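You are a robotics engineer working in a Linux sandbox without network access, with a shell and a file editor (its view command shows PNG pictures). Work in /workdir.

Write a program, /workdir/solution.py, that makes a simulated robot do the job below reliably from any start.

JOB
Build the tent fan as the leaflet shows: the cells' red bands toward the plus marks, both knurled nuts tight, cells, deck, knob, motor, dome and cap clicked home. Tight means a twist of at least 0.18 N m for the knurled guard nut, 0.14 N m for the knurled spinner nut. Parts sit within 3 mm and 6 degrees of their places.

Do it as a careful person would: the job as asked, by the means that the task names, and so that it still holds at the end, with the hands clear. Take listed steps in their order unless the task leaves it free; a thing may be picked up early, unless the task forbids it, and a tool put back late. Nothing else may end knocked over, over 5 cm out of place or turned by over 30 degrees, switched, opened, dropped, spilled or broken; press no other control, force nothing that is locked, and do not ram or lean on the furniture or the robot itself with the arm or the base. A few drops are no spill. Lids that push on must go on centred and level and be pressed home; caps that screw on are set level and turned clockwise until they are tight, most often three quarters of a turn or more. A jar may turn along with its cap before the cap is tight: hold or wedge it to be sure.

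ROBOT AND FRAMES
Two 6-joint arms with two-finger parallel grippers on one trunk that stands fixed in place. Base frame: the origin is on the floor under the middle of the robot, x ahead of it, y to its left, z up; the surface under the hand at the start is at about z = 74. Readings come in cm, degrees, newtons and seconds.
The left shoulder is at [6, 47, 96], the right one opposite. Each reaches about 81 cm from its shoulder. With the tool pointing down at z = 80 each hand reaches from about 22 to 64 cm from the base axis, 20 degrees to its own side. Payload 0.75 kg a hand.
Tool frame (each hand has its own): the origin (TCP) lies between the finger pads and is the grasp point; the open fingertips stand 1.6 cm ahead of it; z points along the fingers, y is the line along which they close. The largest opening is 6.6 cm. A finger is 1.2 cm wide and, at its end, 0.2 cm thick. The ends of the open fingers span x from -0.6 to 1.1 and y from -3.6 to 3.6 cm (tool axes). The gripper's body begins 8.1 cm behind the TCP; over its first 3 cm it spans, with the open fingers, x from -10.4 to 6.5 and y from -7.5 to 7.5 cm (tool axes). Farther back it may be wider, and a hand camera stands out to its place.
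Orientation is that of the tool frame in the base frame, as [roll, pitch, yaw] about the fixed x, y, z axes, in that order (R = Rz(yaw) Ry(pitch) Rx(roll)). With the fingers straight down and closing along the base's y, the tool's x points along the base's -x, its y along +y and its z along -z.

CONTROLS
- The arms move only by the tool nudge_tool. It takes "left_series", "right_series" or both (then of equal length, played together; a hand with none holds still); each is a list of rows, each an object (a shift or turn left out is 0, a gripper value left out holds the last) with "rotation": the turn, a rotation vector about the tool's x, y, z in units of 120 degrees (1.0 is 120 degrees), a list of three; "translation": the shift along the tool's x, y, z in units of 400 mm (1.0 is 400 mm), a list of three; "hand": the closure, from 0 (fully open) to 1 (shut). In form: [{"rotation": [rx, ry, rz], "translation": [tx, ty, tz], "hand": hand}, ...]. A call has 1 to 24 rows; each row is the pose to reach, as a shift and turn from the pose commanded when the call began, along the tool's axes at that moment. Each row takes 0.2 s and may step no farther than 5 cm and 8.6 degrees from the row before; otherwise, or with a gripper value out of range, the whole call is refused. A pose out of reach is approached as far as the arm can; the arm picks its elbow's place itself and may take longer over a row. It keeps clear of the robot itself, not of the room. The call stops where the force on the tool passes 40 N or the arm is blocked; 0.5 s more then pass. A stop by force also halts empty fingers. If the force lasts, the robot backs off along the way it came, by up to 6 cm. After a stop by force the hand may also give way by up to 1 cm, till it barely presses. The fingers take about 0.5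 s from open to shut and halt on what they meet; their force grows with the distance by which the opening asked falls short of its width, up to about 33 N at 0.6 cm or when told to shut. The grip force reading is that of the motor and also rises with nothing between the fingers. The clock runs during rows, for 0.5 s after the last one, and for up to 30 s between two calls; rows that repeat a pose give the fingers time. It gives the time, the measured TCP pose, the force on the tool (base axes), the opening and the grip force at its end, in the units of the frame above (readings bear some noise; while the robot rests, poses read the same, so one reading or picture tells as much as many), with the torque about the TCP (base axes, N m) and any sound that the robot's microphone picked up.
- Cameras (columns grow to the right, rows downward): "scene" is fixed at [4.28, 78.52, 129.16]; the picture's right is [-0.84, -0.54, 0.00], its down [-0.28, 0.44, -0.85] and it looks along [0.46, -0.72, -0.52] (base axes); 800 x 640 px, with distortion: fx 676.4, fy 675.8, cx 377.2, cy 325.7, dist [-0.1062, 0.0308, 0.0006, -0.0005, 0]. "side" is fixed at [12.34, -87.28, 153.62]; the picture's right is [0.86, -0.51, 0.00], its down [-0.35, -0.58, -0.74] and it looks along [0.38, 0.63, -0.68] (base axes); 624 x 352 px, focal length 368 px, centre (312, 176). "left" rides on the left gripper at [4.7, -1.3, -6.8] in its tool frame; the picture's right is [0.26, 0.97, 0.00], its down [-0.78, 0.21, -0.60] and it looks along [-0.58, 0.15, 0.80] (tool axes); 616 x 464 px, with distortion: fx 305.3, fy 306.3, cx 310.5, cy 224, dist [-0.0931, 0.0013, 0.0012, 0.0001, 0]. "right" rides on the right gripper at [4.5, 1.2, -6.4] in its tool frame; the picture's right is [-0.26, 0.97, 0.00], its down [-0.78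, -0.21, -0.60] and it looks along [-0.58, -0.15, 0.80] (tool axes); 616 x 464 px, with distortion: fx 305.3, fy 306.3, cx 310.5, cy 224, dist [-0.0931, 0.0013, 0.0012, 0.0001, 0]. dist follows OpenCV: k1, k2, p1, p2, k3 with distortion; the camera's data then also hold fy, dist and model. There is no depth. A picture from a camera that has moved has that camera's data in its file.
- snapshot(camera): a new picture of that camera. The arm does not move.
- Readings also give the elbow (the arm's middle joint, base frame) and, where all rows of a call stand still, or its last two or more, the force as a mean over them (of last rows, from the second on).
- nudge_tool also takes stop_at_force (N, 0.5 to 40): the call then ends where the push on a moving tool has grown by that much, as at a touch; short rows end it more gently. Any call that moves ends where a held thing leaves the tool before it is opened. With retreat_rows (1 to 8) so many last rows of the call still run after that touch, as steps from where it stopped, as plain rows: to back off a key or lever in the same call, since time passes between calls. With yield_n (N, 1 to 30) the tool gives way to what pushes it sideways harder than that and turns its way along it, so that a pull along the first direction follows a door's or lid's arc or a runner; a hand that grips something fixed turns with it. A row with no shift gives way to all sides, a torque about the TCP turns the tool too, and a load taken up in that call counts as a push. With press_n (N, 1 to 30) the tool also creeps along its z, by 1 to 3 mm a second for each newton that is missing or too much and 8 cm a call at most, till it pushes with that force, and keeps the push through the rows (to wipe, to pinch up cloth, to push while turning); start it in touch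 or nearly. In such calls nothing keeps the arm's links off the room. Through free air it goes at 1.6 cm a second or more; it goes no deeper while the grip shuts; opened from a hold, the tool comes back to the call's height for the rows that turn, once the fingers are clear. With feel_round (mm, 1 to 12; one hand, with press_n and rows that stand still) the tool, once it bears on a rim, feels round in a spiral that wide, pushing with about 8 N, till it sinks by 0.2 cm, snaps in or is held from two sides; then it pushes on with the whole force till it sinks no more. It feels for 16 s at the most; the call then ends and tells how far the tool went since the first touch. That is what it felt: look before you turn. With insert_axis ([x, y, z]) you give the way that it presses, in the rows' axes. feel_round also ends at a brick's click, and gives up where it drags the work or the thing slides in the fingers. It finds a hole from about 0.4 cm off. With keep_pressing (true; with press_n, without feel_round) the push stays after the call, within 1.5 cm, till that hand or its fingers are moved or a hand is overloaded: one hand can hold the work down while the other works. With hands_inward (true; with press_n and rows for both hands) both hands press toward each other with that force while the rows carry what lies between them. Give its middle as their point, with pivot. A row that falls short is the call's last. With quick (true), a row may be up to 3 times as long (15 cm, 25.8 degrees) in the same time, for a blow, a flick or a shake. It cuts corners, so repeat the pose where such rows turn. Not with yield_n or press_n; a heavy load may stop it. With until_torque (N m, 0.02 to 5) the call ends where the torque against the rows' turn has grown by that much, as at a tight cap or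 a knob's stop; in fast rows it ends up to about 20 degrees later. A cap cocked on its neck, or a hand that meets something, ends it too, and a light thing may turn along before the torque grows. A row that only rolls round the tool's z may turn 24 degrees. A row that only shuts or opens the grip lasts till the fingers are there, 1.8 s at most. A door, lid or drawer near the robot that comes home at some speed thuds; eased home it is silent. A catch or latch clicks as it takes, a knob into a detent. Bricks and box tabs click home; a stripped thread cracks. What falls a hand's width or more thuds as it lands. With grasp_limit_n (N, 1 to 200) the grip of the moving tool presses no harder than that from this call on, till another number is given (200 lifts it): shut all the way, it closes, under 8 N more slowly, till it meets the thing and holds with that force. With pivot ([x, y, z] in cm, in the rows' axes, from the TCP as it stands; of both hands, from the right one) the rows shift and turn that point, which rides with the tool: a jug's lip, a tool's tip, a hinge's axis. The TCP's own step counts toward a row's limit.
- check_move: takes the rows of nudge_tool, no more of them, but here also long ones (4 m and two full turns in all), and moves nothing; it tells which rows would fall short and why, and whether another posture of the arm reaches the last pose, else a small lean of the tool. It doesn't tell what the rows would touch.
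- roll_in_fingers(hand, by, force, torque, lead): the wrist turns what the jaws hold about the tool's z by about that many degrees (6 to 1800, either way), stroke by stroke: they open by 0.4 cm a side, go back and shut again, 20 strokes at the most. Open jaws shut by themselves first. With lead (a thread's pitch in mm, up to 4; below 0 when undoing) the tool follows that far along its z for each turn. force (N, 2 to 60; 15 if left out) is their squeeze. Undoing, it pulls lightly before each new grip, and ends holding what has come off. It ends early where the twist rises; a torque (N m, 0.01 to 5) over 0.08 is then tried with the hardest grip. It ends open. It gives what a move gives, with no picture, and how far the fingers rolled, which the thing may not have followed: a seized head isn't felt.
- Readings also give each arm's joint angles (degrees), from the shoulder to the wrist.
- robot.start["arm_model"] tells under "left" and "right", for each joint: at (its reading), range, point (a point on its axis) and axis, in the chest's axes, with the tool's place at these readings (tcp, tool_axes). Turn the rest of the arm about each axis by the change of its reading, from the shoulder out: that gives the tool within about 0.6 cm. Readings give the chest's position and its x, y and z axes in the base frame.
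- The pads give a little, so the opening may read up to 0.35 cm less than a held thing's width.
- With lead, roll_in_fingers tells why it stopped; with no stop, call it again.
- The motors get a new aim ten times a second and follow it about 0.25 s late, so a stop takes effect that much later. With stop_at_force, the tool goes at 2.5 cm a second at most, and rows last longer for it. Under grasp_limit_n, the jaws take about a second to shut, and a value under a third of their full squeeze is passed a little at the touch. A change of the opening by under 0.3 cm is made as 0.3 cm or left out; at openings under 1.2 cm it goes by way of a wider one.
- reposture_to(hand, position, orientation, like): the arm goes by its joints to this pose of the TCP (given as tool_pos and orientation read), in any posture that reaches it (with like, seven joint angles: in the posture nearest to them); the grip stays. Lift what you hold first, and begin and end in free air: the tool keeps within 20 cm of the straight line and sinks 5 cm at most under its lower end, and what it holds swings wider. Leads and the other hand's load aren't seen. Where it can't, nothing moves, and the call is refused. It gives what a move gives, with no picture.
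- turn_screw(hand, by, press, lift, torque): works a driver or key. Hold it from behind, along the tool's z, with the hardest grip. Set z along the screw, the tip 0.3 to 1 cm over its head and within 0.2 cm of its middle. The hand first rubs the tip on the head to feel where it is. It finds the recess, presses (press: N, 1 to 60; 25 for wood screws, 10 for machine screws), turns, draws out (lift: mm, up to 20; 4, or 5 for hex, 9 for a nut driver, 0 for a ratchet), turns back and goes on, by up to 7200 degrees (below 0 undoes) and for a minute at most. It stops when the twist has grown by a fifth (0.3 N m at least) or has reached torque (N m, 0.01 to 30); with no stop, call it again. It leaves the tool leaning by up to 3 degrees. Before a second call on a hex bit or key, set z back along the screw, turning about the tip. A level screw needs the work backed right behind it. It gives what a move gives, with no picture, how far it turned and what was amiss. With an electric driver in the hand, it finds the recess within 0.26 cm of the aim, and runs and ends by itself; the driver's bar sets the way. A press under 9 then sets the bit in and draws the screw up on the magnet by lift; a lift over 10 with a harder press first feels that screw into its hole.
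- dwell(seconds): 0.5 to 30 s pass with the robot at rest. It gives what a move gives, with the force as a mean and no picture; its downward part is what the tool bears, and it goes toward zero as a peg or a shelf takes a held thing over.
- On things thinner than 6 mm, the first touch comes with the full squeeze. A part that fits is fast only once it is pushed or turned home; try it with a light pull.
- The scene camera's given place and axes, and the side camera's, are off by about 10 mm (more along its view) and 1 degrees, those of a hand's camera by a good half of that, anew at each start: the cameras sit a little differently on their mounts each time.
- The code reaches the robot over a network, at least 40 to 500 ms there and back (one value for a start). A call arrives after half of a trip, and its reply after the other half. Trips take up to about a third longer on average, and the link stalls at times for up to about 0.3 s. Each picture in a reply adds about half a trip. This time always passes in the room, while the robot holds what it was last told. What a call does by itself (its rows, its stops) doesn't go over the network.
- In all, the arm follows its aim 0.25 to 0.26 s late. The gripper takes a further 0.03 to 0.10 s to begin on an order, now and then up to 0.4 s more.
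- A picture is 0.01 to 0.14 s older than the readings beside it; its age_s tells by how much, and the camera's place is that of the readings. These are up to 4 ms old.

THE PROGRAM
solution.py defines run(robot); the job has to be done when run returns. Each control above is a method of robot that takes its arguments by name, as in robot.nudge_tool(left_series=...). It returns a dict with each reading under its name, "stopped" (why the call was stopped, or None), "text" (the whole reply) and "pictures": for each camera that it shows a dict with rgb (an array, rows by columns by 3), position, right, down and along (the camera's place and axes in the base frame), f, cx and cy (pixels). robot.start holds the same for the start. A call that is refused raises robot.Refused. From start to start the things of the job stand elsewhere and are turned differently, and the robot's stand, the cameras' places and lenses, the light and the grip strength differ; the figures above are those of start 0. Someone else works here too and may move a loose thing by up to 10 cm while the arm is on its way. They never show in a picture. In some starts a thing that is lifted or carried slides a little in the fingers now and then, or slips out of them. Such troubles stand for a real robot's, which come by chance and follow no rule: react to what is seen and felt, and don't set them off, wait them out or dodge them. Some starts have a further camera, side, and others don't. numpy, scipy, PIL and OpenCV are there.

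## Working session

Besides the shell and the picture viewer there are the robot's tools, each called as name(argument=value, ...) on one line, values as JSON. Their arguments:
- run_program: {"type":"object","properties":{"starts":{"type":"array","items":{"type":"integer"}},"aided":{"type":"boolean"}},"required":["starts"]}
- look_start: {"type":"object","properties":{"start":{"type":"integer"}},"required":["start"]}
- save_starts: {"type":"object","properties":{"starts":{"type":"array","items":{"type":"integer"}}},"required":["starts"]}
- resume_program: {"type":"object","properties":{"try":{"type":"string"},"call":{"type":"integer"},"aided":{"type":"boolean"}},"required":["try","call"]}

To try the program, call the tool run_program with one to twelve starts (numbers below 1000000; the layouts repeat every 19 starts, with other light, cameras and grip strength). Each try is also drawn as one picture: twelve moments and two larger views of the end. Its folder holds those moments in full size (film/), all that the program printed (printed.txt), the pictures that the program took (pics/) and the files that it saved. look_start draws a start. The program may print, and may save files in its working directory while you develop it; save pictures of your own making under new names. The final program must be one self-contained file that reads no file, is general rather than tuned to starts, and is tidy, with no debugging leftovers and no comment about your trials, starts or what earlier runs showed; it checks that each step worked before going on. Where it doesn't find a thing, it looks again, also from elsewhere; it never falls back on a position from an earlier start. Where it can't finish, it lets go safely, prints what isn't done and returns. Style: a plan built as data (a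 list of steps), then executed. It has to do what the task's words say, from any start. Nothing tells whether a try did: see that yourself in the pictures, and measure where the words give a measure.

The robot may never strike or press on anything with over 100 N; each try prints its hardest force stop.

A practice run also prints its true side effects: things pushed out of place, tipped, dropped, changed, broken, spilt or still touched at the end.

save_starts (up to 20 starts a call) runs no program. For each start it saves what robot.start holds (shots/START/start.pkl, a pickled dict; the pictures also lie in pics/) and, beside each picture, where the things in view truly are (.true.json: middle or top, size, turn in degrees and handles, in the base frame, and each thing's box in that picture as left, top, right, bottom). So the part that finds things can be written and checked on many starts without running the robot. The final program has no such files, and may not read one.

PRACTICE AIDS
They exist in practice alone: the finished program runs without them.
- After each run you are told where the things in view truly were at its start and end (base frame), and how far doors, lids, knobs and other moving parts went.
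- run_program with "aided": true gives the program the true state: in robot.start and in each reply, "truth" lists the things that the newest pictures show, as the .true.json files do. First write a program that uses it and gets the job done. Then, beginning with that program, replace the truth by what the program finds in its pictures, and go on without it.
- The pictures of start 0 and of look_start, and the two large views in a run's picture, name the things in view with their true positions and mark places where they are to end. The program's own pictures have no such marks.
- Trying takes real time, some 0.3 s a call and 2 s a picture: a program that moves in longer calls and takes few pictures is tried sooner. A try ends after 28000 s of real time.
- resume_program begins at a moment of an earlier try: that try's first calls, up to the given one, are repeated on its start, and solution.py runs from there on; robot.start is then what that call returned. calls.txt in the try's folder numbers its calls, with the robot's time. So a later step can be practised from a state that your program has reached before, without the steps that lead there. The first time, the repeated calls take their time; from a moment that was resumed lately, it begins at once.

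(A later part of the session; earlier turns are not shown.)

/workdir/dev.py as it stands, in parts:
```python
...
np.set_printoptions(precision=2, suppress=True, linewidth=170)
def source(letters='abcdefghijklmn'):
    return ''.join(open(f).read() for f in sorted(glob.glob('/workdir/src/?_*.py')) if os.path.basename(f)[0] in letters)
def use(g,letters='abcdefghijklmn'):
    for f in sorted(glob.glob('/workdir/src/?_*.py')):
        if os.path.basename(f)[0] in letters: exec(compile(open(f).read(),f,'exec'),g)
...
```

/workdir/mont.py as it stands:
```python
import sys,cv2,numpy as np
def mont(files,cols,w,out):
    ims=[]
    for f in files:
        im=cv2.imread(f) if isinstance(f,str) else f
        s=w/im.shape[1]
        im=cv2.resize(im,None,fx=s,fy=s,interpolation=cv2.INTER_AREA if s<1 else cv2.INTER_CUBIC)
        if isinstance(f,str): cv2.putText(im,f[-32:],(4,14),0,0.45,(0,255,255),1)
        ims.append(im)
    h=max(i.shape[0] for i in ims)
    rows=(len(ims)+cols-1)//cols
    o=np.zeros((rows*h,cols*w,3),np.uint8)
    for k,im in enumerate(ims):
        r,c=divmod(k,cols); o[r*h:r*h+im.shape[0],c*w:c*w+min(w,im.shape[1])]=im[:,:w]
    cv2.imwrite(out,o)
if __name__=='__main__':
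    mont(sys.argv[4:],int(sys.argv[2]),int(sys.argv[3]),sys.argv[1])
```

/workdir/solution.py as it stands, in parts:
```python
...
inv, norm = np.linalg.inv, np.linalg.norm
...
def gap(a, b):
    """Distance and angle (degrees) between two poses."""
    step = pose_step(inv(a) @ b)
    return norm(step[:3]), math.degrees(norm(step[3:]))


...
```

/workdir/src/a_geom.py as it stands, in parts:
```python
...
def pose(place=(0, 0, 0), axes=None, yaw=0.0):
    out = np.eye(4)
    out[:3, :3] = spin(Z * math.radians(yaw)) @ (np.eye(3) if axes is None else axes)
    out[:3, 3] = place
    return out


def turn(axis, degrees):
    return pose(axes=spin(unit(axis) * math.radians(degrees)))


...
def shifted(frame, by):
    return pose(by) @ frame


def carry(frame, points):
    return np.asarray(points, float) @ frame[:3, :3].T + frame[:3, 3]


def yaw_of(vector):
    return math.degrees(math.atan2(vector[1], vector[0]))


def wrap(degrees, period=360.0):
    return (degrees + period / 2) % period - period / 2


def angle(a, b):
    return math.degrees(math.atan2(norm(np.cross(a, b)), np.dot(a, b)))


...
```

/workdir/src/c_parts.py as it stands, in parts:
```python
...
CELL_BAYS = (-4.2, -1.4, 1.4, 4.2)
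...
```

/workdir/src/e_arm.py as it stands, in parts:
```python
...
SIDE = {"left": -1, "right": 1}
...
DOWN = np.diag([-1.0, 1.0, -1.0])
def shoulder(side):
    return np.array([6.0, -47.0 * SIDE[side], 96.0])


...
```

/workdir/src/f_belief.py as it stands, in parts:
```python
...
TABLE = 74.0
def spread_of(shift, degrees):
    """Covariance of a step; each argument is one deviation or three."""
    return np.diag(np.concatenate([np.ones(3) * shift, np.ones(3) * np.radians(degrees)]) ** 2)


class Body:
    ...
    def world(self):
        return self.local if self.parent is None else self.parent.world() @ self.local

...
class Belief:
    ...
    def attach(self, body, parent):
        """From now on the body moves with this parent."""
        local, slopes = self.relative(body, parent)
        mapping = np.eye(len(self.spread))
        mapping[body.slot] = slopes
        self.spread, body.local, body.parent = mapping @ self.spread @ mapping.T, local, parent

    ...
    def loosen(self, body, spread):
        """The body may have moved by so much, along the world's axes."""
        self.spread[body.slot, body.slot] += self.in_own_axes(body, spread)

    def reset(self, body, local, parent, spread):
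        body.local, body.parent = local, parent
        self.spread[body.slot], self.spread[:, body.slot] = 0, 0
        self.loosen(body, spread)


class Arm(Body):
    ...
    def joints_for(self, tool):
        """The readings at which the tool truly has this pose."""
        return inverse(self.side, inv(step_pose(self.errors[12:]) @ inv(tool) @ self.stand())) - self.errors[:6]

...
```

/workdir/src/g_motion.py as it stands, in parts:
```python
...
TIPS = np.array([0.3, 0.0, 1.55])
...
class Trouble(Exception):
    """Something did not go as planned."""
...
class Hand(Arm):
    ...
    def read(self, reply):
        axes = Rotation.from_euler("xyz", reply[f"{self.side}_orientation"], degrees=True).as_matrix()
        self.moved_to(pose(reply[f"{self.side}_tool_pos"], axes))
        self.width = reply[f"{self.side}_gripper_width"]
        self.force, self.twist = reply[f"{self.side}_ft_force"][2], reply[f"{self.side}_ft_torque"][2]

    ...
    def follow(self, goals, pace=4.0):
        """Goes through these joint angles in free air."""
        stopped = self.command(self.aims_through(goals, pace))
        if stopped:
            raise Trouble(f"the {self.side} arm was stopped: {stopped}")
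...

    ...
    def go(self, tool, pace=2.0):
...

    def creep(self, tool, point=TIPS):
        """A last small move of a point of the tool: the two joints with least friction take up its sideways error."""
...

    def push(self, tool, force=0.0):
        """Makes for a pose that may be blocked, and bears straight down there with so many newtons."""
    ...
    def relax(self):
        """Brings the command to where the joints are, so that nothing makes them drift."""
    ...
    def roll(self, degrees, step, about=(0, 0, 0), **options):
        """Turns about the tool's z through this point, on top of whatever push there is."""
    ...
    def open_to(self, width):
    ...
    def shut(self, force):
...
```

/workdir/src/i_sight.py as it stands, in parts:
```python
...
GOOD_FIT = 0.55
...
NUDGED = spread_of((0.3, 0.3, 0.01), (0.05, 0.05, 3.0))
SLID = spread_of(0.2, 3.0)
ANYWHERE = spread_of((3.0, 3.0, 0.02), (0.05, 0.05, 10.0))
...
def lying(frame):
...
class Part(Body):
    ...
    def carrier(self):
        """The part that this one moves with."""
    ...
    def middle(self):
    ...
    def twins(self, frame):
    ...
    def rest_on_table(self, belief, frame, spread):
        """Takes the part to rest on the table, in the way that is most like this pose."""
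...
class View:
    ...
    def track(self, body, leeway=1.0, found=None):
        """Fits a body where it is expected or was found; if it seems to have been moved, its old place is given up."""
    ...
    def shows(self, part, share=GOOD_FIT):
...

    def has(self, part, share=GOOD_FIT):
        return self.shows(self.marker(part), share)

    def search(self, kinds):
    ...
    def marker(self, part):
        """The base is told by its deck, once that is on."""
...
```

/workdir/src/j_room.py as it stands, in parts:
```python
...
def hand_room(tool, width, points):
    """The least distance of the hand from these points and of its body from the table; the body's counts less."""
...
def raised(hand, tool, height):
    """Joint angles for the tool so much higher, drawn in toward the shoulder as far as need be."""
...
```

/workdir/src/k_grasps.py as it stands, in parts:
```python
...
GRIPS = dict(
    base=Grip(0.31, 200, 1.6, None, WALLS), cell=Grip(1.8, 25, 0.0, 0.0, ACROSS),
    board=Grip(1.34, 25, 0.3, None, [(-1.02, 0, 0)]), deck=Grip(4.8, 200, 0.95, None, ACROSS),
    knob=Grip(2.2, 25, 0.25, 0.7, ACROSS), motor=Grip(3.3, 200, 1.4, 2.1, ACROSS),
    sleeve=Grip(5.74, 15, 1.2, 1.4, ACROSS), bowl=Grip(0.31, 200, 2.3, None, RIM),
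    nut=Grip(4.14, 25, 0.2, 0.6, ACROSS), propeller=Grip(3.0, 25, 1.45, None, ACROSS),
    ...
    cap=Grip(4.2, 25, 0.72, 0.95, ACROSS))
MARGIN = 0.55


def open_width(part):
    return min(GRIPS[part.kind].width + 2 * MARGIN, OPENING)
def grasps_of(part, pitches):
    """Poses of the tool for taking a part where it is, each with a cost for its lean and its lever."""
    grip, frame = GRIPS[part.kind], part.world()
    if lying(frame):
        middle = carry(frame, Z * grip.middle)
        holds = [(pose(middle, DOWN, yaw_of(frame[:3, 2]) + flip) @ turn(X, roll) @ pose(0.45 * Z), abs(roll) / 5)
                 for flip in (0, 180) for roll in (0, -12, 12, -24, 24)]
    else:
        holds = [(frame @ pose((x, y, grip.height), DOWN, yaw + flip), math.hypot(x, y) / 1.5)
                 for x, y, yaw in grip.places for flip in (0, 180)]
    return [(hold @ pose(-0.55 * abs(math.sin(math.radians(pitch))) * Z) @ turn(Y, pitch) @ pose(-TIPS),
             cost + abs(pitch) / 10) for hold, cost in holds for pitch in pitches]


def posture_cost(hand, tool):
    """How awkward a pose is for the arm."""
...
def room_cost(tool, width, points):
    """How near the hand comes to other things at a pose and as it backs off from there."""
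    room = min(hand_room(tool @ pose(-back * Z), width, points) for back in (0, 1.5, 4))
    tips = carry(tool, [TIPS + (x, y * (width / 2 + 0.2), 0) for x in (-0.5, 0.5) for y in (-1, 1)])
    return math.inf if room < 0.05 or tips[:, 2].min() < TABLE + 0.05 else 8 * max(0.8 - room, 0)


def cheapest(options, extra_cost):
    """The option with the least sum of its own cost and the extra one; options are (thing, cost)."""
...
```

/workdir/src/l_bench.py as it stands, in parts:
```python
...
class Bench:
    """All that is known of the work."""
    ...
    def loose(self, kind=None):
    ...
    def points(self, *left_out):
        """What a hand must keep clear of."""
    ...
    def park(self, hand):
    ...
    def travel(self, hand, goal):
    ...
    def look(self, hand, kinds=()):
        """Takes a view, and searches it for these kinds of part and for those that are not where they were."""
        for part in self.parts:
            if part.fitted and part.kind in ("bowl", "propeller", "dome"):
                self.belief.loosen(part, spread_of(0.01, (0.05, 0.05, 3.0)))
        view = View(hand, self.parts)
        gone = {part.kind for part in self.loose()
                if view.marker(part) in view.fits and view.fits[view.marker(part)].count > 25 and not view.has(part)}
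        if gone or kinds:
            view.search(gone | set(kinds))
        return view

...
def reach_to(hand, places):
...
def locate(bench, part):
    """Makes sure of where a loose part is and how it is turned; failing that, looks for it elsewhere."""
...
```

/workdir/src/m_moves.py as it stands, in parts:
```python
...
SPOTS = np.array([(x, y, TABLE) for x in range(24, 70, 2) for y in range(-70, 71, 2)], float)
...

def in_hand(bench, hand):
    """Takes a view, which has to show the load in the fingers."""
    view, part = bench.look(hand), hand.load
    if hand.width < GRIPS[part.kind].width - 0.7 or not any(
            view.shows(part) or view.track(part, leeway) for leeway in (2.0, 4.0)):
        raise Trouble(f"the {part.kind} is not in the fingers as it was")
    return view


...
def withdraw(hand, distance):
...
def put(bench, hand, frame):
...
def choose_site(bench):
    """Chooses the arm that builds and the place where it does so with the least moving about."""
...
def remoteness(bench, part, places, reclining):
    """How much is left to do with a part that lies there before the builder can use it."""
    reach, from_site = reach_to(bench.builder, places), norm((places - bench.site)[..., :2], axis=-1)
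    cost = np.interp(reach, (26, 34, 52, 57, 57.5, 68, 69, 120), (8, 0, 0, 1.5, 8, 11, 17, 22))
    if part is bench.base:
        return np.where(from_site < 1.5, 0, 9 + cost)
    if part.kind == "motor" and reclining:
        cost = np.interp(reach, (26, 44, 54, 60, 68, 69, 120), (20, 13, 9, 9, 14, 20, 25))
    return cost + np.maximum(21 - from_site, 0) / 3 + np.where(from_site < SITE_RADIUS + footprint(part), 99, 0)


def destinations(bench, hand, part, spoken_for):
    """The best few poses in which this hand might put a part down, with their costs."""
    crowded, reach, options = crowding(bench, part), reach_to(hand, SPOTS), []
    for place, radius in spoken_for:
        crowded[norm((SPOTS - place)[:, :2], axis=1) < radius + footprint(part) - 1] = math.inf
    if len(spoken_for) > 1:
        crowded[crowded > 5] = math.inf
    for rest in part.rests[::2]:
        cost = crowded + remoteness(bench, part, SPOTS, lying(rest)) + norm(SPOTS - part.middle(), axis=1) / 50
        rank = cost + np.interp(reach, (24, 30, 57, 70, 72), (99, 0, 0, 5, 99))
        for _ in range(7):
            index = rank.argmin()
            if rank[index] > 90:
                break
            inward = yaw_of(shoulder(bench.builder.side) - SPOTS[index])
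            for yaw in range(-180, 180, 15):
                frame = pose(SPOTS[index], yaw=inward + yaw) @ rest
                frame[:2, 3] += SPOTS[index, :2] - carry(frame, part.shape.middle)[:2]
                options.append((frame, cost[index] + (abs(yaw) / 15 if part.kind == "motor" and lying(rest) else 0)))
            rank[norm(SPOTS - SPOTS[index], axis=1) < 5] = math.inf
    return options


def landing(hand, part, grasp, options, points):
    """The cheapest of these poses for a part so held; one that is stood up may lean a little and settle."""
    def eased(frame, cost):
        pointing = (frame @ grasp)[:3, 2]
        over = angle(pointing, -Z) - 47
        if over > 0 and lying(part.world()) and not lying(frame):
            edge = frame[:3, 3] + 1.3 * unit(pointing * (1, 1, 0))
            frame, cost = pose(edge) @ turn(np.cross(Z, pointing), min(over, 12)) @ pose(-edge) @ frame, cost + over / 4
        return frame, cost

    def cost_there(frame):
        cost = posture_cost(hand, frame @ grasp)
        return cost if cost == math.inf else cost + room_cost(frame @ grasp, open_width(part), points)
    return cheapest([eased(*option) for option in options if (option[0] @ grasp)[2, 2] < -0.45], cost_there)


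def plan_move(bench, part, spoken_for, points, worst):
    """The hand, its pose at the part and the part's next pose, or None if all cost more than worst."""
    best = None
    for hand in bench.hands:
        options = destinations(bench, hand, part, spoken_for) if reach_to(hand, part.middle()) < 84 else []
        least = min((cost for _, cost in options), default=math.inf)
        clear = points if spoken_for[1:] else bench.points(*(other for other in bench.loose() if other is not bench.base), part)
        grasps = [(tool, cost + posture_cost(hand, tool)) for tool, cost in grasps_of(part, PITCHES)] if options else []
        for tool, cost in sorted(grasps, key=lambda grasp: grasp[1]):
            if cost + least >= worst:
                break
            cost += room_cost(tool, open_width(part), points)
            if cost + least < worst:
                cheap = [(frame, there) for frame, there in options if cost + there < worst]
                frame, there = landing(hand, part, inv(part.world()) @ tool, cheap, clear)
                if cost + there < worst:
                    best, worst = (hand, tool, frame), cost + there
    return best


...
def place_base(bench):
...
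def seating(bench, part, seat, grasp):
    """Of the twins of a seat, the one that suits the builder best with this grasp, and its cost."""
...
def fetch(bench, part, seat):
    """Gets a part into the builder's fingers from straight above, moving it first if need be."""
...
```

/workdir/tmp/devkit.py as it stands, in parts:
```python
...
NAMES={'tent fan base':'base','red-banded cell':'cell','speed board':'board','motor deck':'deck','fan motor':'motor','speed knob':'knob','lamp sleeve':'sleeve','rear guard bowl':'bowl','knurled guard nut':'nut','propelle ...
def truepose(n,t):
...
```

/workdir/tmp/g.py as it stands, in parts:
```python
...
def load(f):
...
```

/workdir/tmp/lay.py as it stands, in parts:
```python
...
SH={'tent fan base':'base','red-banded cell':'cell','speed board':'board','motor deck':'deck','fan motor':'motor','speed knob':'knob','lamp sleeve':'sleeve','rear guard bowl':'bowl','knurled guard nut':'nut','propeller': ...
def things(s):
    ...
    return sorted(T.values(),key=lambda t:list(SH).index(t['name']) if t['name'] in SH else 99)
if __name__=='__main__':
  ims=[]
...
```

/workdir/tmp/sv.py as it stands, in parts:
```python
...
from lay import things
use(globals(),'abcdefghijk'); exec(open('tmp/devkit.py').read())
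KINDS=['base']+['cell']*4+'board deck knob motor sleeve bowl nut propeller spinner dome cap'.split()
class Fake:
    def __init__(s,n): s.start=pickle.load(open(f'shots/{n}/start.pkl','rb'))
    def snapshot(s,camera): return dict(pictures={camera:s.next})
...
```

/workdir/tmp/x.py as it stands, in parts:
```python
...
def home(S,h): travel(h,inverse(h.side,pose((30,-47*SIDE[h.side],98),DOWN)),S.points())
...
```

```bash
cd /workdir && cat > src/n_fit.py <<'EOF'


# ---------------------------------------------------------------- fitting the parts

# frame: the part's place in the base. Heights above it: hover, where it clears all that is built; entry, where
# it meets its guide; firm, below which it may be pressed. force: the least with which it is pressed, unless it
# clicks. room: how far the fingers can open there. twist: for a nut, how tight it has to be (N m).
Seat = namedtuple("Seat", "kind frame hover entry firm force room twist", defaults=(1.1, 0.0))
CLICKING = ("cell", "deck", "knob", "motor", "dome", "cap")
THREAD = 0.62
ASIDE = ((0, 0, 0), (0, 0, 0), (1, 0, 1), (-1, 0, -1), (0, 1, -1), (0, -1, 1))
RAMP = (4, 8, 12, 16, 20, 24, 28, 31)
HARDEST = 34


def bear_down(hand, forces, enough=lambda force: False):
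    """Presses where the hand is, harder and harder."""
    place = hand.local
    for force in forces:
        hand.push(shifted(place, (hand.local[2, 3] - place[2, 3] - 0.1) * Z), force)
        if enough(force) or hand.force > HARDEST:
            break


def see_work(bench):
    """A view by the builder, which has to show the base or what is built on it."""
    hand = bench.builder
    view = in_hand(bench, hand) if hand.load else bench.look(hand)
    if not view.has(bench.base):
        raise Trouble("the base is not where it was")
    return view


class Fitting:
    """The part that the builder holds, on its way into a seat."""

    def __init__(self, bench, seat):
        self.bench, self.hand, self.part, self.seat = bench, bench.builder, bench.builder.load, seat
        self.frame, self.aside = seating(bench, self.part, seat.frame, inv(self.part.local))[0], np.eye(4)
        if self.frame is None:
            raise Trouble(f"the {seat.kind} is held in a way that does not suit its seat")

    def tool(self, height):
        return self.bench.base.world() @ shifted(self.aside @ self.frame, height * Z) @ inv(self.part.local)

    def offset(self):
        """Where the part is from its seat."""
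        return (inv(self.bench.base.world()) @ self.part.world() - self.aside @ self.frame)[:3, 3]

    def hover(self):
        for _ in range(3):
            self.bench.travel(self.hand, self.hand.joints_for(self.tool(self.seat.hover)))
            see_work(self.bench)
            if norm(self.offset()[:2]) < 0.8:
                return
        raise Trouble(f"the {self.seat.kind} does not get over its seat")

    def line_up(self):
        """Comes down by sight to just over the entry; tells whether the part is well centred there."""
        entry = self.seat.entry
        for height in (entry + 2.0, entry + 1.3):
            self.hand.go(self.tool(height))
            see_work(self.bench)
        for height in (entry + 0.85, entry + 0.4):
            self.hand.creep(self.tool(height), self.part.local[:3, 3])
        return norm(self.offset()[:2]) < 0.12

    def sink(self):
        """Lowers the part until it bears on something; tells whether it went in."""
        height = self.seat.entry + 0.35
        while height > -0.2 and self.offset()[2] < height + 0.3:
            height -= 0.25 if self.seat.entry - height < 0.5 or height < 0.5 else 0.45
            if self.hand.push(self.tool(height)):
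                return False
        bear_down(self.hand, RAMP[:2], lambda force: self.offset()[2] < self.seat.firm)
        return self.offset()[2] < self.seat.firm

    def press(self):
        """Presses the part down; tells whether it is home."""
        clicks, sounds = self.seat.kind in CLICKING, self.bench.sounds
        done = lambda force: force >= self.seat.force and (not clicks or "snap" in sounds)
        bear_down(self.hand, RAMP, done)
        return done(RAMP[-1]) or self.offset()[2] < 0.1

    def let_go(self):
        belief, hand, part = self.bench.belief, self.hand, self.part
        hand.push(hand.local)
        hand.open_to(max(GRIPS[part.kind].width + self.seat.room, 1.6))
        hand.load, part.fitted = None, True
        belief.attach(part, self.bench.base)
        belief.loosen(part, SLID)
        belief.loosen(self.bench.base, NUDGED)
        withdraw(hand, 4)

    def check(self):
        """Sees that the part has stayed in its seat."""
        view, part, self.aside = see_work(self.bench), self.part, np.eye(4)
        fit, off = view.fits.get(part), self.offset() - bool(self.seat.twist) * THREAD * Z
        tilt = angle(part.local[:3, 2], self.frame[:3, 2])
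        if view.shows(part) and (norm(off) > 0.4 or tilt > 6) or fit and fit.count > 25 and fit.share < 0.3:
            self.bench.belief.attach(part, None)
            part.fitted = False
            raise Trouble(f"the {part.kind} does not sit in its place")
        if part.kind in CLICKING:
            settle(self.bench, part, self.frame)


def settle(bench, part, frame):
    """From now on the part is known to be in this seat."""
    bench.belief.reset(part, frame, bench.base, spread_of(0.02, (0.2, 0.2, 10.0 if part.kind == "dome" else 1.0)))


def fit_part(bench, seat):
    hand = bench.builder
    fetch(bench, min(bench.loose(seat.kind), key=lambda part: (not part.known, norm(part.middle() - bench.site))), seat.frame)
    fitting = Fitting(bench, seat)
    fitting.hover()
    for x, y, yaw in ASIDE:
        fitting.aside = pose(0.12 * np.array((x, y, 0)), yaw=2.5 * yaw * (seat.kind == "motor"))
        bench.sounds.clear()
        if fitting.line_up() and fitting.sink() and fitting.press():
            fitting.let_go()
            return fitting.check()
        hand.push(hand.local)
        hand.go(shifted(hand.local, (seat.entry + 2.8 - fitting.offset()[2]) * Z))
        see_work(bench)
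    hand.go(fitting.tool(seat.hover))
    raise Trouble(f"the {seat.kind} does not go in")


# ---------------------------------------------------------------- tightening and the last press

STROKE = 300
MARGIN_OF_TWIST = 1.8


def come_over(bench, height, roll, point):
    """Brings this point of the tool down the fan's axis to that height, with the wrist so rolled."""
    hand = bench.builder

    def tool(above):
        place = carry(bench.base.world(), (height + above) * Z)
        yaw = yaw_of(place - shoulder(hand.side)) - SIDE[hand.side] * roll
        return pose(place, DOWN, yaw) @ pose(-point)
    if gap(hand.local, tool(3))[1] > 30 or norm((hand.local - tool(3))[:2, 3]) > 1.5:
        bench.travel(hand, hand.joints_for(tool(max(3.0, 14.0 - height))))
    hand.go(tool(3))
    see_work(bench)
    hand.go(tool(1))
    see_work(bench)
    for above in (0.65, 0.3, 0.0):
        hand.creep(tool(above), point)


def run_down(bench, seat):
    """Spins a nut down its thread with a light grip until it resists."""
    hand, point, centred = bench.builder, TIPS * Z, False
    width = GRIPS[seat.kind].width
    for _ in range(12):
        if not centred:
            come_over(bench, seat.frame[2, 3] + 0.33, -STROKE / 2, point)
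        hand.shut(12)
        if hand.width < width - 0.6:
            raise Trouble(f"the fingers missed the {seat.kind}")
        hand.relax()
        stopped = hand.roll(STROKE, 15, until_torque=0.12)
        hand.open_to(width + seat.room)
        if stopped:
            return
        hand.roll(-STROKE, 23)
        see_work(bench)
        centred = norm(carry(inv(bench.base.world()) @ hand.local, point)[:2]) < 0.2
    raise Trouble(f"the {seat.kind} does not run down")


def wring(bench, seat):
    """Turns a nut on in small steps under a push and the hardest grip; tells whether it got tight."""
    hand, twists = bench.builder, []
    come_over(bench, seat.frame[2, 3] + 0.25, -20, TIPS)
    hand.relax()
    for _ in range(3):
        hand.roll(2, 2, TIPS)
        twists.append(hand.twist)
    hand.shut(200)
    bear_down(hand, (8, 16, 22, 10) if "pop" in bench.sounds else (5, 10))
    bench.sounds.clear()
    for _ in range(8):
        hand.roll(4, 2, TIPS)
        tight = hand.twist - np.mean(twists) >= MARGIN_OF_TWIST * seat.twist
        if tight:
            break
    hand.push(hand.local)
    hand.open_to(GRIPS[seat.kind].width + seat.room)
    return tight


def tighten(bench, seat):
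    hand = bench.builder
    hand.open_to(GRIPS[seat.kind].width + seat.room)
    for _ in range(3):
        run_down(bench, seat)
        settle(bench, next(part for part in bench.parts if part.kind == seat.kind), seat.frame)
        if wring(bench, seat):
            return withdraw(hand, 4)
    raise Trouble(f"the {seat.kind} does not get tight")


def press_home(bench, top):
    """Presses on top of the fan with shut fingers, so that any catch below that has let go takes again."""
    hand = bench.builder
    hand.open_to(0)
    for _ in range(4):
        come_over(bench, top + 0.3, 0, TIPS)
        bench.sounds.clear()
        hand.push(shifted(hand.local, -0.4 * Z))
        bear_down(hand, (8, 16, 24, 12))
        hand.push(hand.local)
        withdraw(hand, 3)
        if "pop" not in bench.sounds:
            return
    raise Trouble("a catch does not stay shut")
EOF
cat > src/o_plan.py <<'EOF'


# ---------------------------------------------------------------- the plan

Step = namedtuple("Step", "name action arguments", defaults=((),))
ATTEMPTS = 5


def fitting_of(name, *seat, **more):
    return Step(f"fit {name}", fit_part, (Seat(*seat, **more),))


def screwing_of(name, *seat, **more):
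    return fitting_of(name, *seat, **more), Step(f"tighten {name}", tighten, (Seat(*seat, **more),))


PLAN = [
    Step("find the parts", survey),
    Step("choose where to build", choose_site),
    Step("bring the base there", place_base),
    *(fitting_of(f"cell {number}", "cell", pose((CELL_BAYS[bay], 1.88, 1.5)) @ turn(X, -90), 4.5, 1.2, 0.95, 0, room=0.5)
      for number, bay in enumerate((0, 3, 1, 2), 1)),
    fitting_of("the speed board", "board", pose((1.2, -4.3, 1.15)), 4.0, 0.6, 0.25, 4, room=0.5),
    fitting_of("the deck", "deck", pose(2.6 * Z), 4.8, 1.5, 0.32, 0),
    fitting_of("the knob", "knob", pose((4.2, -4.3, 3.5)), 4.0, 0.85, 0.5, 0),
    fitting_of("the motor", "motor", pose(3.4 * Z), 4.0, 1.0, 0.5, 0),
    fitting_of("the sleeve", "sleeve", pose(3.4 * Z), 10.0, 1.0, 0.25, 4),
    fitting_of("the guard bowl", "bowl", pose(6.4 * Z), 7.0, 1.6, 0.25, 4),
    *screwing_of("the guard nut", "nut", pose(6.66 * Z), 6.8, 1.45, THREAD + 0.25, 4, twist=0.18),
    fitting_of("the propeller", "propeller", pose(8.35 * Z), 6.4, 3.35, 0.25, 4),
    *screwing_of("the spinner nut", "spinner", pose(10.75 * Z), 4.0, 0.95, THREAD + 0.25, 4, twist=0.14),
    fitting_of("the dome", "dome", pose(9.73 * Z), 4.5, 0.5, 0.35, 20),
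    fitting_of("the cap", "cap", pose(13.33 * Z), 3.7, 0.65, 0.4, 16),
    Step("press everything home", press_home, (14.73,)),
]


def recover(bench):
    """Frees the hands after a trouble, and sets down what they still hold."""
    for hand in bench.hands:
        hand.relax()
        if hand.load and not holds(bench, hand):
            hand.load.rest_on_table(bench.belief, hand.load.world(), ANYWHERE)
            hand.load = None
        if hand.closure == 1 and not hand.load:
            hand.open_to(max(hand.width + 0.6, 1.6))
        if hand.local[2, 3] < TABLE + 19:
            hand.follow([raised(hand, hand.local, height) for height in (1.5, 3.0, 4.5)], 2.0)
        if hand.load:
            set_down(bench, hand)
    if bench.base.placed:
        locate(bench, bench.base)


def attempt(bench, name, action):
    """Tells whether an action ran to its end."""
    try:
        action()
    except (Trouble, ValueError) as trouble:
        print(f"{name}: {trouble}")
        return False
    return True


def carry_out(bench, step):
    for _ in range(ATTEMPTS):
        if attempt(bench, step.name, lambda: step.action(bench, *step.arguments)):
            return True
        if not any(attempt(bench, "recover", lambda: recover(bench)) for _ in range(3)):
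            break
    return False


def execute(bench, plan):
    undone = list(plan)
    while undone and carry_out(bench, undone[0]):
        undone.pop(0)
    for hand in bench.hands:
        attempt(bench, "clear the hands", lambda: bench.park(hand))
    print("Not done: " + "; ".join(step.name for step in undone) if undone else "The fan is built.")


def run(robot):
    execute(Bench(robot), PLAN)
EOF
python3 - <<'EOF'
import re
p='/workdir/src/m_moves.py'; s=open(p).read()
s=s.replace('''def in_hand(bench, hand):
    """Takes a view, which has to show the load in the fingers."""
    view, part = bench.look(hand), hand.load
    if hand.width < GRIPS[part.kind].width - 0.7 or not any(
            view.shows(part) or view.track(part, leeway) for leeway in (2.0, 4.0)):
        raise Trouble(f"the {part.kind} is not in the fingers as it was")
    return view
''','''def shows_load(view):
    return any(view.shows(view.hand.load) or view.track(view.hand.load, leeway) for leeway in (2.0, 4.0))


def holds(bench, hand):
    """Whether the load is still in the fingers; a thin wall between them has to be seen."""
    width = GRIPS[hand.load.kind].width
    return hand.width > min(width - 0.7, 1.0) if width > 1 else shows_load(bench.look(hand))


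def in_hand(bench, hand):
    """Takes a view, which has to show the load in the fingers."""
    view = bench.look(hand)
    if hand.width < GRIPS[hand.load.kind].width - 0.7 or not shows_load(view):
        raise Trouble(f"the {hand.load.kind} is not in the fingers as it was")
    return view
''')
s=s.replace('''    in_hand(bench, hand)
    tool = frame @ inv(part.local)
''','''    shows_load(bench.look(hand))
    tool = frame @ inv(part.local)
''')
s=s.replace('''def destinations(bench, hand, part, spoken_for):''','''def destinations(bench, hand, part, spoken_for, free):''')
s=s.replace('''    if len(spoken_for) > 1:
        crowded''','''    if free:
        crowded''')
s=s.replace('''destinations(bench, hand, part, spoken_for) if''','''destinations(bench, hand, part, spoken_for, len(spoken_for) > 1) if''')
s=s.replace('''def plan_move(''','''def set_down(bench, hand):
    part = hand.load
    frame, _ = landing(hand, part, inv(part.local), destinations(bench, hand, part, (), True), bench.points())
    if frame is None:
        raise Trouble(f"there is no place to put the {part.kind} down")
    put(bench, hand, frame)


def plan_move(''')
open(p,'w').write(s)
p='/workdir/src/i_sight.py'; s=open(p).read()
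s=s.replace('''    def has(self, part, share=GOOD_FIT):
        return self.shows(self.marker(part), share)
''','''    def edges_of(self, part):
        """How many points on the edges of a part and of those fitted to it should show, and how many do."""
        fits = [self.fits[other] for other in self.parts if other.carrier() is part and other in self.fits]
        return sum(fit.count for fit in fits), sum(fit.count * fit.share for fit in fits)

    def has(self, part, share=GOOD_FIT):
        expected, found = self.edges_of(part)
        return found > share * expected
''')
open(p,'w').write(s)
p='/workdir/src/l_bench.py'; s=open(p).read()
s=s.replace('''        gone = {part.kind for part in self.loose()
                if view.marker(part) in view.fits and view.fits[view.marker(part)].count > 25 and not view.has(part)}
''','''        gone = {part.kind for part in self.loose() if view.edges_of(part)[0] > 25 and not view.has(part)}
''')
open(p,'w').write(s)
EOF
sed -i "s/abcdefghijklmn'/abcdefghijklmno'/g" dev.py; cat dev.py | head -12
```

```text
import sys, os, pickle, glob, json, time
import numpy as np, cv2
sys.path.insert(0,'/workdir')
from mont import mont
np.set_printoptions(precision=2, suppress=True, linewidth=170)
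def source(letters='abcdefghijklmno'):
    return ''.join(open(f).read() for f in sorted(glob.glob('/workdir/src/?_*.py')) if os.path.basename(f)[0] in letters)
def use(g,letters='abcdefghijklmno'):
    for f in sorted(glob.glob('/workdir/src/?_*.py')):
        if os.path.basename(f)[0] in letters: exec(compile(open(f).read(),f,'exec'),g)
def loadpic(f):
    if f.endswith('.pkl'):
```

```bash
cd /workdir && cat > tmp/plan.py <<'EOF'
# offline planner test: teleports parts instead of moving
from dev import *
from lay import things
import traceback
use(globals()); exec(open('tmp/devkit.py').read())
class Fake:
    def __init__(s,n): s.start=pickle.load(open(f'shots/{n}/start.pkl','rb'))
class FakeTable(Table):
    def __init__(s,T):
        x0=min(t['centre'][0]-min(t['size'][:2])/2 for t in T if t['name'] in NAMES)-2
        L=[t for t in T if t['name'] not in NAMES]
        top=np.zeros((180,110),np.uint8); top[90-68:90+68,int(x0):78]=1
        ly=L[0]['centre'][1] if L else 0; lx=(L[0]['centre'][0]-6) if L else 70
        feet=np.array([(lx,y,74) for y in np.arange(ly-20,ly+20)]); top[90+int(ly)-22:90+int(ly)+22,int(lx)-1:]=0
        s.wall=np.concatenate([feet+(0.55*h,0,h) for h in range(24)]); s.inset=cv2.distanceTransform(top,cv2.DIST_L2,5)
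LOG=[]
def locate(bench,part): pass
def pick(bench,hand,part,tool):
    hand.load=part; part.local=inv(tool)@part.world(); hand.local=tool; part.parent=hand; LOG.append(f"{part.kind}{hand.side[0].upper()}{reach_to(hand,part.middle()):.0f}/{angle(tool[:3,2],-Z):.0f}")
def put(bench,hand,frame):
    p=hand.load; t=frame@inv(p.local); hand.load=None; p.rest_on_table(bench.belief,frame,NUDGED); LOG[-1]+=f">({frame[0,3]:.0f},{frame[1,3]:.0f})/{angle(t[:3,2],-Z):.0f}"+('^' if p.kind=='motor' and not lying(frame) else '')
def fit_part(bench,seat):
    fetch(bench,min(bench.loose(seat.kind),key=lambda part:norm(part.middle()-bench.site)),seat.frame)
    f=Fitting(bench,seat); p=f.part; LOG[-1]+='*'
    r=min(hand_room(f.tool(h),GRIPS[p.kind].width+seat.room,bench.points()) for h in (0,1,3))
    if r<0.0 and p.kind not in('cell','board'): LOG[-1]+=f'room{r:.1f}'
    p.local,p.parent,p.fitted=f.frame,bench.base,True; bench.builder.load=None
def one(s):
    LOG.clear(); t0=time.time(); B=Bench(Fake(s)); T=things(s); B.table=FakeTable(T)
    for t in T:
        if t['name'] in NAMES:
            k=NAMES[t['name']]; p=next(p for p in B.parts if p.kind==k and not p.known); p.rest_on_table(B.belief,truepose(k,t),NUDGED)
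    try:
        choose_site(B); place_base(B)
        for st in PLAN:
            if st.name.startswith('fit'): fit_part(B,*st.arguments)
    except Exception as e: LOG.append('FAIL '+(str(e) if isinstance(e,Trouble) else traceback.format_exc()))
    print(s,'%.0fs'%(time.time()-t0),B.builder.side,B.site[:2],sum('>' in l for l in LOG),'moves:',' '.join(l for l in LOG if '*' not in l or 'room' in l),flush=True)
if __name__=='__main__':
    from multiprocessing import Pool
    Pool(2).map(one,[int(a) for a in sys.argv[1:]] or range(19),1)
EOF
./py -c "
import sys; sys.path[:0]=['tmp']
from lay import *
for s in (0,1,5): print([t for t in things(s) if t['name'] not in SH])
"; time ./py tmp/plan.py 0 1 2 3
```

```text
[]
[]
[]
1 2s right [ 48. -30.] 4 moves: propellerR51/0>(44,-52)/0 baseR56/0>(48,-30)/0 boardR51/0>(32,-22)/0 deckL65/25>(36,-6)/25 FAIL neither hand can move the cell
0 2s left [50. 56.] 11 moves: baseL68/15>(50,56)/15 boardR33/0>(32,2)/0 knobR63/15>(36,6)/15 motorL42/0>(58,20)/0 motorL54/0>(58,20)/0 motorL54/0>(58,20)/0 motorL54/0>(58,20)/0 motorL54/0>(58,20)/0 motorL54/0>(58,20)/0 motorL54/0>(58,20)/0 motorL54/0>(58,20)/0 FAIL the motor does not get within reach
3 2s left [44. 56.] 8 moves: motorL34/42>(42,32)/47^ baseL65/15>(44,56)/15 knobR33/0>(30,2)/0 nutR48/0>(32,2)/0 propellerR56/0>(34,2)/0 spinnerR33/0>(32,2)/0 domeR48/0>(36,2)/0 capR33/0>(32,2)/0
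2 4s left [48. 56.] 15 moves: cellL50/0>(36,20)/0 bowlL48/0>(40,40)/0 deckL58/0>(54,26)/0 baseR66/15>(46,8)/15 baseL56/0>(48,56)/0 cellL69/35>(40,26)/35 cellR48/15>(40,2)/15 boardR37/15>(40,6)/15 motorR56/42>(34,2)/47^ sleeveR53/0>(34,2)/0 nutR49/0>(34,2)/0 propellerR54/0>(36,2)/0 spinnerR46/0>(32,2)/0 domeR55/0>(38,0)/0 capR34/0>(34,2)/0
real	0m6.558s
user	0m10.554s
sys	0m0.202s
```

```bash
cd /workdir && cat > tmp/t.py <<'EOF'
from dev import *
from lay import things
use(globals()); exec(open('tmp/devkit.py').read())
for s in range(19):
    for t in things(s):
        k=NAMES[t['name']]; f=truepose(k,t); c=np.array(t['centre'])
        d={h:norm((c-shoulder(h))[:2]) for h in SIDE}; h=min(d,key=d.get)
        if d[h]>64: print(s,k,c[:2],h,'%.1f'%d[h], 'axis vs radial %.0f'%wrap(yaw_of(f[:3,2])-yaw_of(c-shoulder(h))) if k in('cell','motor') else 'x vs radial %.0f'%wrap(yaw_of(f[:3,0])-yaw_of(c-shoulder(h))))
EOF
./py tmp/t.py
```

```text
0 bowl [67.5 27.8] left 64.4 x vs radial -77
1 cell [63.6 -3.9] right 71.9 axis vs radial 79
1 deck [50.8  0.3] left 64.7 x vs radial -131
2 base [59.5 -8.6] right 65.9 x vs radial 117
2 cell [66.4 13.7] left 69.0 axis vs radial -6
3 base [53.6  2.8] left 65.0 x vs radial 93
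4 base [58.3  0.7] left 69.8 x vs radial 153
4 dome [ 71.  -35.5] right 66.0 x vs radial -100
5 cell [59.9 10.4] left 65.2 axis vs radial -78
7 knob [ 63.5 -10.3] right 68.2 x vs radial -80
7 nut [ 62.5 -16. ] right 64.4 x vs radial 149
8 spinner [ 61.4 -11.8] right 65.6 x vs radial 92
9 base [53.9 -0.3] right 66.9 x vs radial 149
9 motor [67.9 13.5] left 70.4 axis vs radial 56
10 base [61.1 -8.3] right 67.3 x vs radial 166
10 cell [64.  10.2] left 68.7 axis vs radial 128
10 bowl [69.4 32.6] left 65.0 x vs radial 100
12 knob [52.3  2.4] left 64.3 x vs radial -145
12 nut [56.5 -6.5] right 64.7 x vs radial 12
13 cell [59.2  9.5] left 65.1 axis vs radial 155
15 cell [56.1  2.5] left 67.0 axis vs radial -8
16 spinner [ 62.  -10.2] right 67.0 x vs radial 84
17 deck [53.   2.8] left 64.5 x vs radial 158
18 cell [66.1 20.8] left 65.6 axis vs radial -109
18 deck [58.   7.8] left 65.1 x vs radial -66
18 knob [ 61.6 -12.6] right 65.4 x vs radial -103
```

```bash
cd /workdir && python3 - <<'EOF'
p='/workdir/src/k_grasps.py'; s=open(p).read()
s=s.replace('''        holds = [(pose(middle, DOWN, yaw_of(frame[:3, 2]) + flip) @ turn(X, roll) @ pose(0.45 * Z), abs(roll) / 5)
                 for flip in (0, 180) for roll in (0, -12, 12, -24, 24)]
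''','''        holds = [(pose(middle, DOWN, yaw_of(frame[:3, 2]) + flip) @ turn(X, sign * roll) @ pose(depth * Z), roll / 5)
                 for flip, sign in product((0, 180), (1, -1)) for roll, depth in LEANS if roll or sign > 0]
''')
s=s.replace('''MARGIN = 0.55
''','''MARGIN = 0.55
# How far a grasp of a lying part may lean sideways, and how far the fingertips then reach past its axis.
LEANS = ((0, 0.45), (12, 0.45), (24, 0.45), (31, 0.38), (38, 0.3))
''')
s=s.replace('''    return math.inf if room < 0.05 or tips[:, 2].min() < TABLE + 0.05 else 8 * max(0.8 - room, 0)
''','''    scraping = max(TABLE + 0.05 - tips[:, 2].min(), 0)
    return math.inf if room < 0.05 or scraping > 0.5 else 8 * max(0.8 - room, 0) + 12 * scraping
''')
open(p,'w').write(s)
p='/workdir/src/m_moves.py'; s=open(p).read()
s=s.replace("(20, 13, 9, 9, 14, 20, 25))","(32, 25, 21, 21, 26, 32, 37))")
s=s.replace('''        rank = cost + np.interp(reach, (24, 30, 57, 70, 72), (99, 0, 0, 5, 99))
''','''        rank = cost + np.interp(reach, (24, 30, 57, 70, 72), (99, 0, 0, 5, 99))
        if lying(rest) and not hand.load:
            rank[norm(SPOTS - part.middle(), axis=1) < 6] = math.inf
''')
s=s.replace('''    def eased(frame, cost):
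        pointing =''','''    def eased(frame, cost):
        pointing =''')
s=s.replace('''    return cheapest([eased(*option) for option in options if (option[0] @ grasp)[2, 2] < -0.45], cost_there)
''','''    upmost = min(part.twins(np.eye(4)), key=lambda twin: (part.rests[0] @ twin @ grasp)[2, 2])
    options = [(frame @ upmost if lying(frame) else frame, cost) for frame, cost in options]
    return cheapest([eased(*option) for option in options if (option[0] @ grasp)[2, 2] < -0.45], cost_there)
''')
open(p,'w').write(s)
EOF
time ./py tmp/plan.py
```

```text
1 2s right [ 48. -30.] 4 moves: propellerR51/0>(44,-52)/0 baseR56/0>(48,-30)/0 boardR51/0>(32,-22)/0 deckL65/25>(36,-6)/25 FAIL neither hand can move the cell
0 3s left [50. 56.] 9 moves: baseL68/15>(50,56)/15 boardR33/0>(32,2)/0 knobR63/15>(36,6)/15 motorL42/42>(40,34)/47^ nutR51/0>(32,2)/0 propellerR53/0>(36,2)/0 spinnerR42/0>(32,2)/0 domeR44/0>(36,2)/0 capR42/0>(32,2)/0
3 2s left [44. 56.] 8 moves: motorL34/42>(42,32)/47^ baseL65/15>(44,56)/15 knobR33/0>(30,2)/0 nutR48/0>(32,2)/0 propellerR56/0>(34,2)/0 spinnerR33/0>(32,2)/0 domeR48/0>(36,2)/0 capR33/0>(32,2)/0
2 4s left [48. 56.] 15 moves: cellL50/0>(36,20)/0 bowlL48/0>(40,40)/0 deckL58/0>(54,26)/0 baseR66/15>(46,8)/15 baseL56/0>(48,56)/0 cellL69/35>(40,26)/35 cellR48/15>(40,2)/15 boardR37/15>(40,6)/15 motorR56/42>(34,2)/47^ sleeveR53/0>(34,2)/0 nutR49/0>(34,2)/0 propellerR54/0>(36,2)/0 spinnerR46/0>(32,2)/0 domeR55/0>(38,0)/0 capR34/0>(34,2)/0
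5 3s left [48. 56.] 10 moves: baseL77/50>(48,56)/50 cellR41/0>(32,2)/0 boardR49/0>(34,2)/0 knobR36/0>(32,2)/0 motorL35/42>(34,26)/47^ nutR36/0>(34,2)/0 propellerR53/0>(36,2)/0 spinnerR44/0>(32,2)/0 domeR54/0>(38,0)/0 capR30/0>(34,2)/0
4 3s left [46. 56.] 11 moves: baseR71/25>(52,2)/25 cellL36/0>(48,34)/0 baseL64/0>(46,56)/0 deckL62/15>(52,24)/15 knobR40/0>(36,2)/0 motorL33/35>(52,28)/47^ nutR43/0>(38,0)/0 propellerR62/25>(40,8)/25 spinnerR40/0>(36,2)/0 domeR66/25>(42,4)/25 capR53/0>(38,0)/0
6 3s right [ 44. -58.] 8 moves: baseR62/0>(44,-58)/0 cellL54/0>(32,-2)/0 cellL33/0>(28,0)/0 deckL55/0>(32,-2)/0 motorL38/43>(38,-6)/47^ sleeveL29/0>(28,0)/0 bowlL50/0>(32,-2)/0 capR31/15>(40,-36)/15
7 4s left [48. 56.] 11 moves: baseR53/0>(40,-12)/0 baseL68/15>(48,56)/15 boardR38/0>(34,2)/0 deckL62/15>(40,8)/15 knobR68/35>(42,10)/35 motorL39/43>(42,34)/47^ nutR64/25>(38,6)/25 propellerR52/0>(38,0)/0 spinnerR42/0>(34,2)/0 domeR58/15>(38,6)/15 capR28/0>(34,2)/0
8 2s left [40. 56.] 8 moves: baseL63/0>(40,56)/0 deckL61/15>(52,24)/15 motorL40/42>(40,16)/47^ nutR41/0>(32,2)/0 propellerR52/0>(34,2)/0 spinnerR66/25>(36,6)/25 domeR56/0>(36,2)/0 capR44/0>(32,2)/0
9 2s left [44. 56.] 10 moves: baseL67/15>(44,56)/15 cellR47/0>(32,2)/0 knobR30/0>(32,2)/0 motorL70/39>(56,16)/39 motorL57/42>(40,26)/47^ nutR39/0>(32,2)/0 propellerR57/0>(36,2)/0 spinnerR49/0>(32,2)/0 domeR53/0>(36,2)/0 capR37/0>(32,2)/0
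10 4s left [48. 56.] 13 moves: deckL56/0>(48,26)/0 baseR67/25>(44,6)/25 baseL56/0>(48,56)/0 cellL69/42>(44,12)/35 cellR45/0>(34,2)/0 boardR62/25>(38,6)/25 knobR39/0>(34,2)/0 motorL28/42>(40,36)/47^ nutR51/0>(34,2)/0 propellerR43/0>(38,-0)/0 spinnerR56/0>(34,2)/0 domeR40/0>(38,0)/0 capR28/0>(34,2)/0
11 3s right [ 46. -58.] 9 moves: baseR69/15>(46,-58)/15 cellL40/0>(34,-2)/0 cellL25/0>(34,-2)/0 boardL54/0>(34,-2)/0 nutR50/0>(28,-20)/0 deckL48/0>(32,2)/0 motorL55/35>(32,-2)/47^ sleeveL28/0>(28,0)/0 bowlL39/0>(30,0)/0
13 2s left [48. 56.] 11 moves: baseL72/25>(48,56)/25 cellL65/25>(34,4)/25 cellR48/0>(32,4)/0 boardR52/0>(34,2)/0 knobR41/0>(32,2)/0 motorL28/42>(36,30)/47^ nutR34/0>(34,2)/0 propellerR51/0>(36,2)/0 spinnerR35/0>(32,2)/0 domeR59/15>(38,6)/15 capR42/0>(34,2)/0
12 3s left [48. 56.] 10 moves: baseL61/0>(48,56)/0 deckL60/15>(46,14)/15 knobL64/25>(44,12)/25 motorL52/0>(57,17)/0 motorL55/37>(48,30)/47^ nutR65/25>(36,6)/25 propellerR44/0>(32,2)/0 spinnerR33/0>(28,0)/0 domeR40/0>(34,2)/0 capR61/15>(36,6)/15
14 2s left [46. 56.] 8 moves: motorL35/35>(34,24)/47^ baseL59/0>(46,56)/0 boardR43/0>(28,0)/0 knobR50/0>(28,0)/0 propellerR56/0>(32,2)/0 spinnerR41/0>(28,0)/0 domeR41/0>(32,2)/0 capR33/0>(28,0)/0
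15 3s left [48. 56.] 10 moves: baseL63/0>(48,56)/0 cellL67/35>(40,8)/35 boardR41/0>(28,0)/0 knobR31/0>(28,0)/0 motorL32/42>(48,28)/47^ nutR33/0>(28,0)/0 propellerR50/0>(32,2)/0 spinnerR30/0>(28,0)/0 domeR50/0>(32,2)/0 capR22/0>(28,0)/0
16 3s right [ 48. -56.] 11 moves: baseR68/15>(48,-56)/15 cellL36/0>(36,-2)/0 cellL41/0>(36,-2)/0 cellL25/0>(36,-2)/0 boardL49/0>(32,0)/0 capR46/0>(32,-14)/0 deckL56/0>(38,-0)/0 motorL32/42>(32,-2)/47^ sleeveL31/0>(34,-2)/0 bowlL49/0>(36,-2)/0 spinnerR67/35>(44,-26)/35
17 2s left [48. 56.] 10 moves: baseL75/42>(48,56)/42 boardR35/0>(30,2)/0 deckL65/25>(38,20)/25 knobR52/0>(30,2)/0 motorL45/42>(44,34)/47^ nutR34/0>(32,2)/0 propellerR47/0>(32,2)/0 spinnerR24/0>(28,0)/0 domeR59/15>(34,8)/15 capR43/0>(32,2)/0
18 3s left [48. 56.] 11 moves: baseL71/25>(48,56)/25 cellR37/0>(32,2)/0 boardR47/0>(34,0)/0 deckL65/25>(48,18)/25 knobR65/25>(32,2)/25 motorL28/42>(38,34)/47^ nutR26/0>(34,2)/0 propellerR54/0>(36,2)/0 spinnerR36/0>(32,2)/0 domeR62/15>(38,6)/15 capR39/0>(34,2)/0
real	0m28.321s
user	0m53.288s
sys	0m0.205s
```

```bash
cd /workdir && cat > tmp/t.py <<'EOF'
import sys; sys.path[:0]=['tmp']
from plan import *
B=Bench(Fake(1)); T=things(1); B.table=FakeTable(T)
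for t in T:
    k=NAMES[t['name']]; p=next(p for p in B.parts if p.kind==k and not p.known); p.rest_on_table(B.belief,truepose(k,t),NUDGED)
p=max(B.loose('cell'),key=lambda p:p.middle()[0]); print(p.middle()); h=B.hands[1]
pts=B.points(p); P2=pts[:-1]
for t,c in grasps_of(p,PITCHES):
    q=h.joints_for(t)
    if q[2]>15: print(round(c,1),q,'%.0f'%angle(t[:3,2],-Z),posture_cost(h,t),room_cost(t,open_width(p),pts),hand_room(t,2.9,pts))
EOF
./py tmp/t.py
```

```text
[63.6 -3.9 74.9]
7.6 [ 39.46  71.66  34.11 -13.53  37.78 -68.55] 38 inf 9.839467194145332 0.17343359128585578
9.1 [ 34.07  69.18  40.02  18.61  32.78 -99.36] 40 inf inf -0.17389354981001265
10.1 [  30.55   71.58   36.89   37.54   38.22 -117.25] 44 inf inf -1.1472299504020942
11.1 [  27.33   78.48   25.41   48.19   48.9  -125.05] 50 inf inf -1.9824094644711465
7.6 [ 38.9   71.04  35.37 -13.19  37.02 110.83] 38 inf 9.83946719414519 0.17343359128587355
9.1 [33.49 69.4  39.82 19.23 32.95 79.68] 40 inf inf -0.6468270651745591
10.1 [30.01 72.34 35.72 37.57 38.86 62.5 ] 44 inf inf -1.6561734654405598
11.1 [26.86 80.8  21.21 47.16 50.51 56.38] 50 inf inf -1.982409464471118
```

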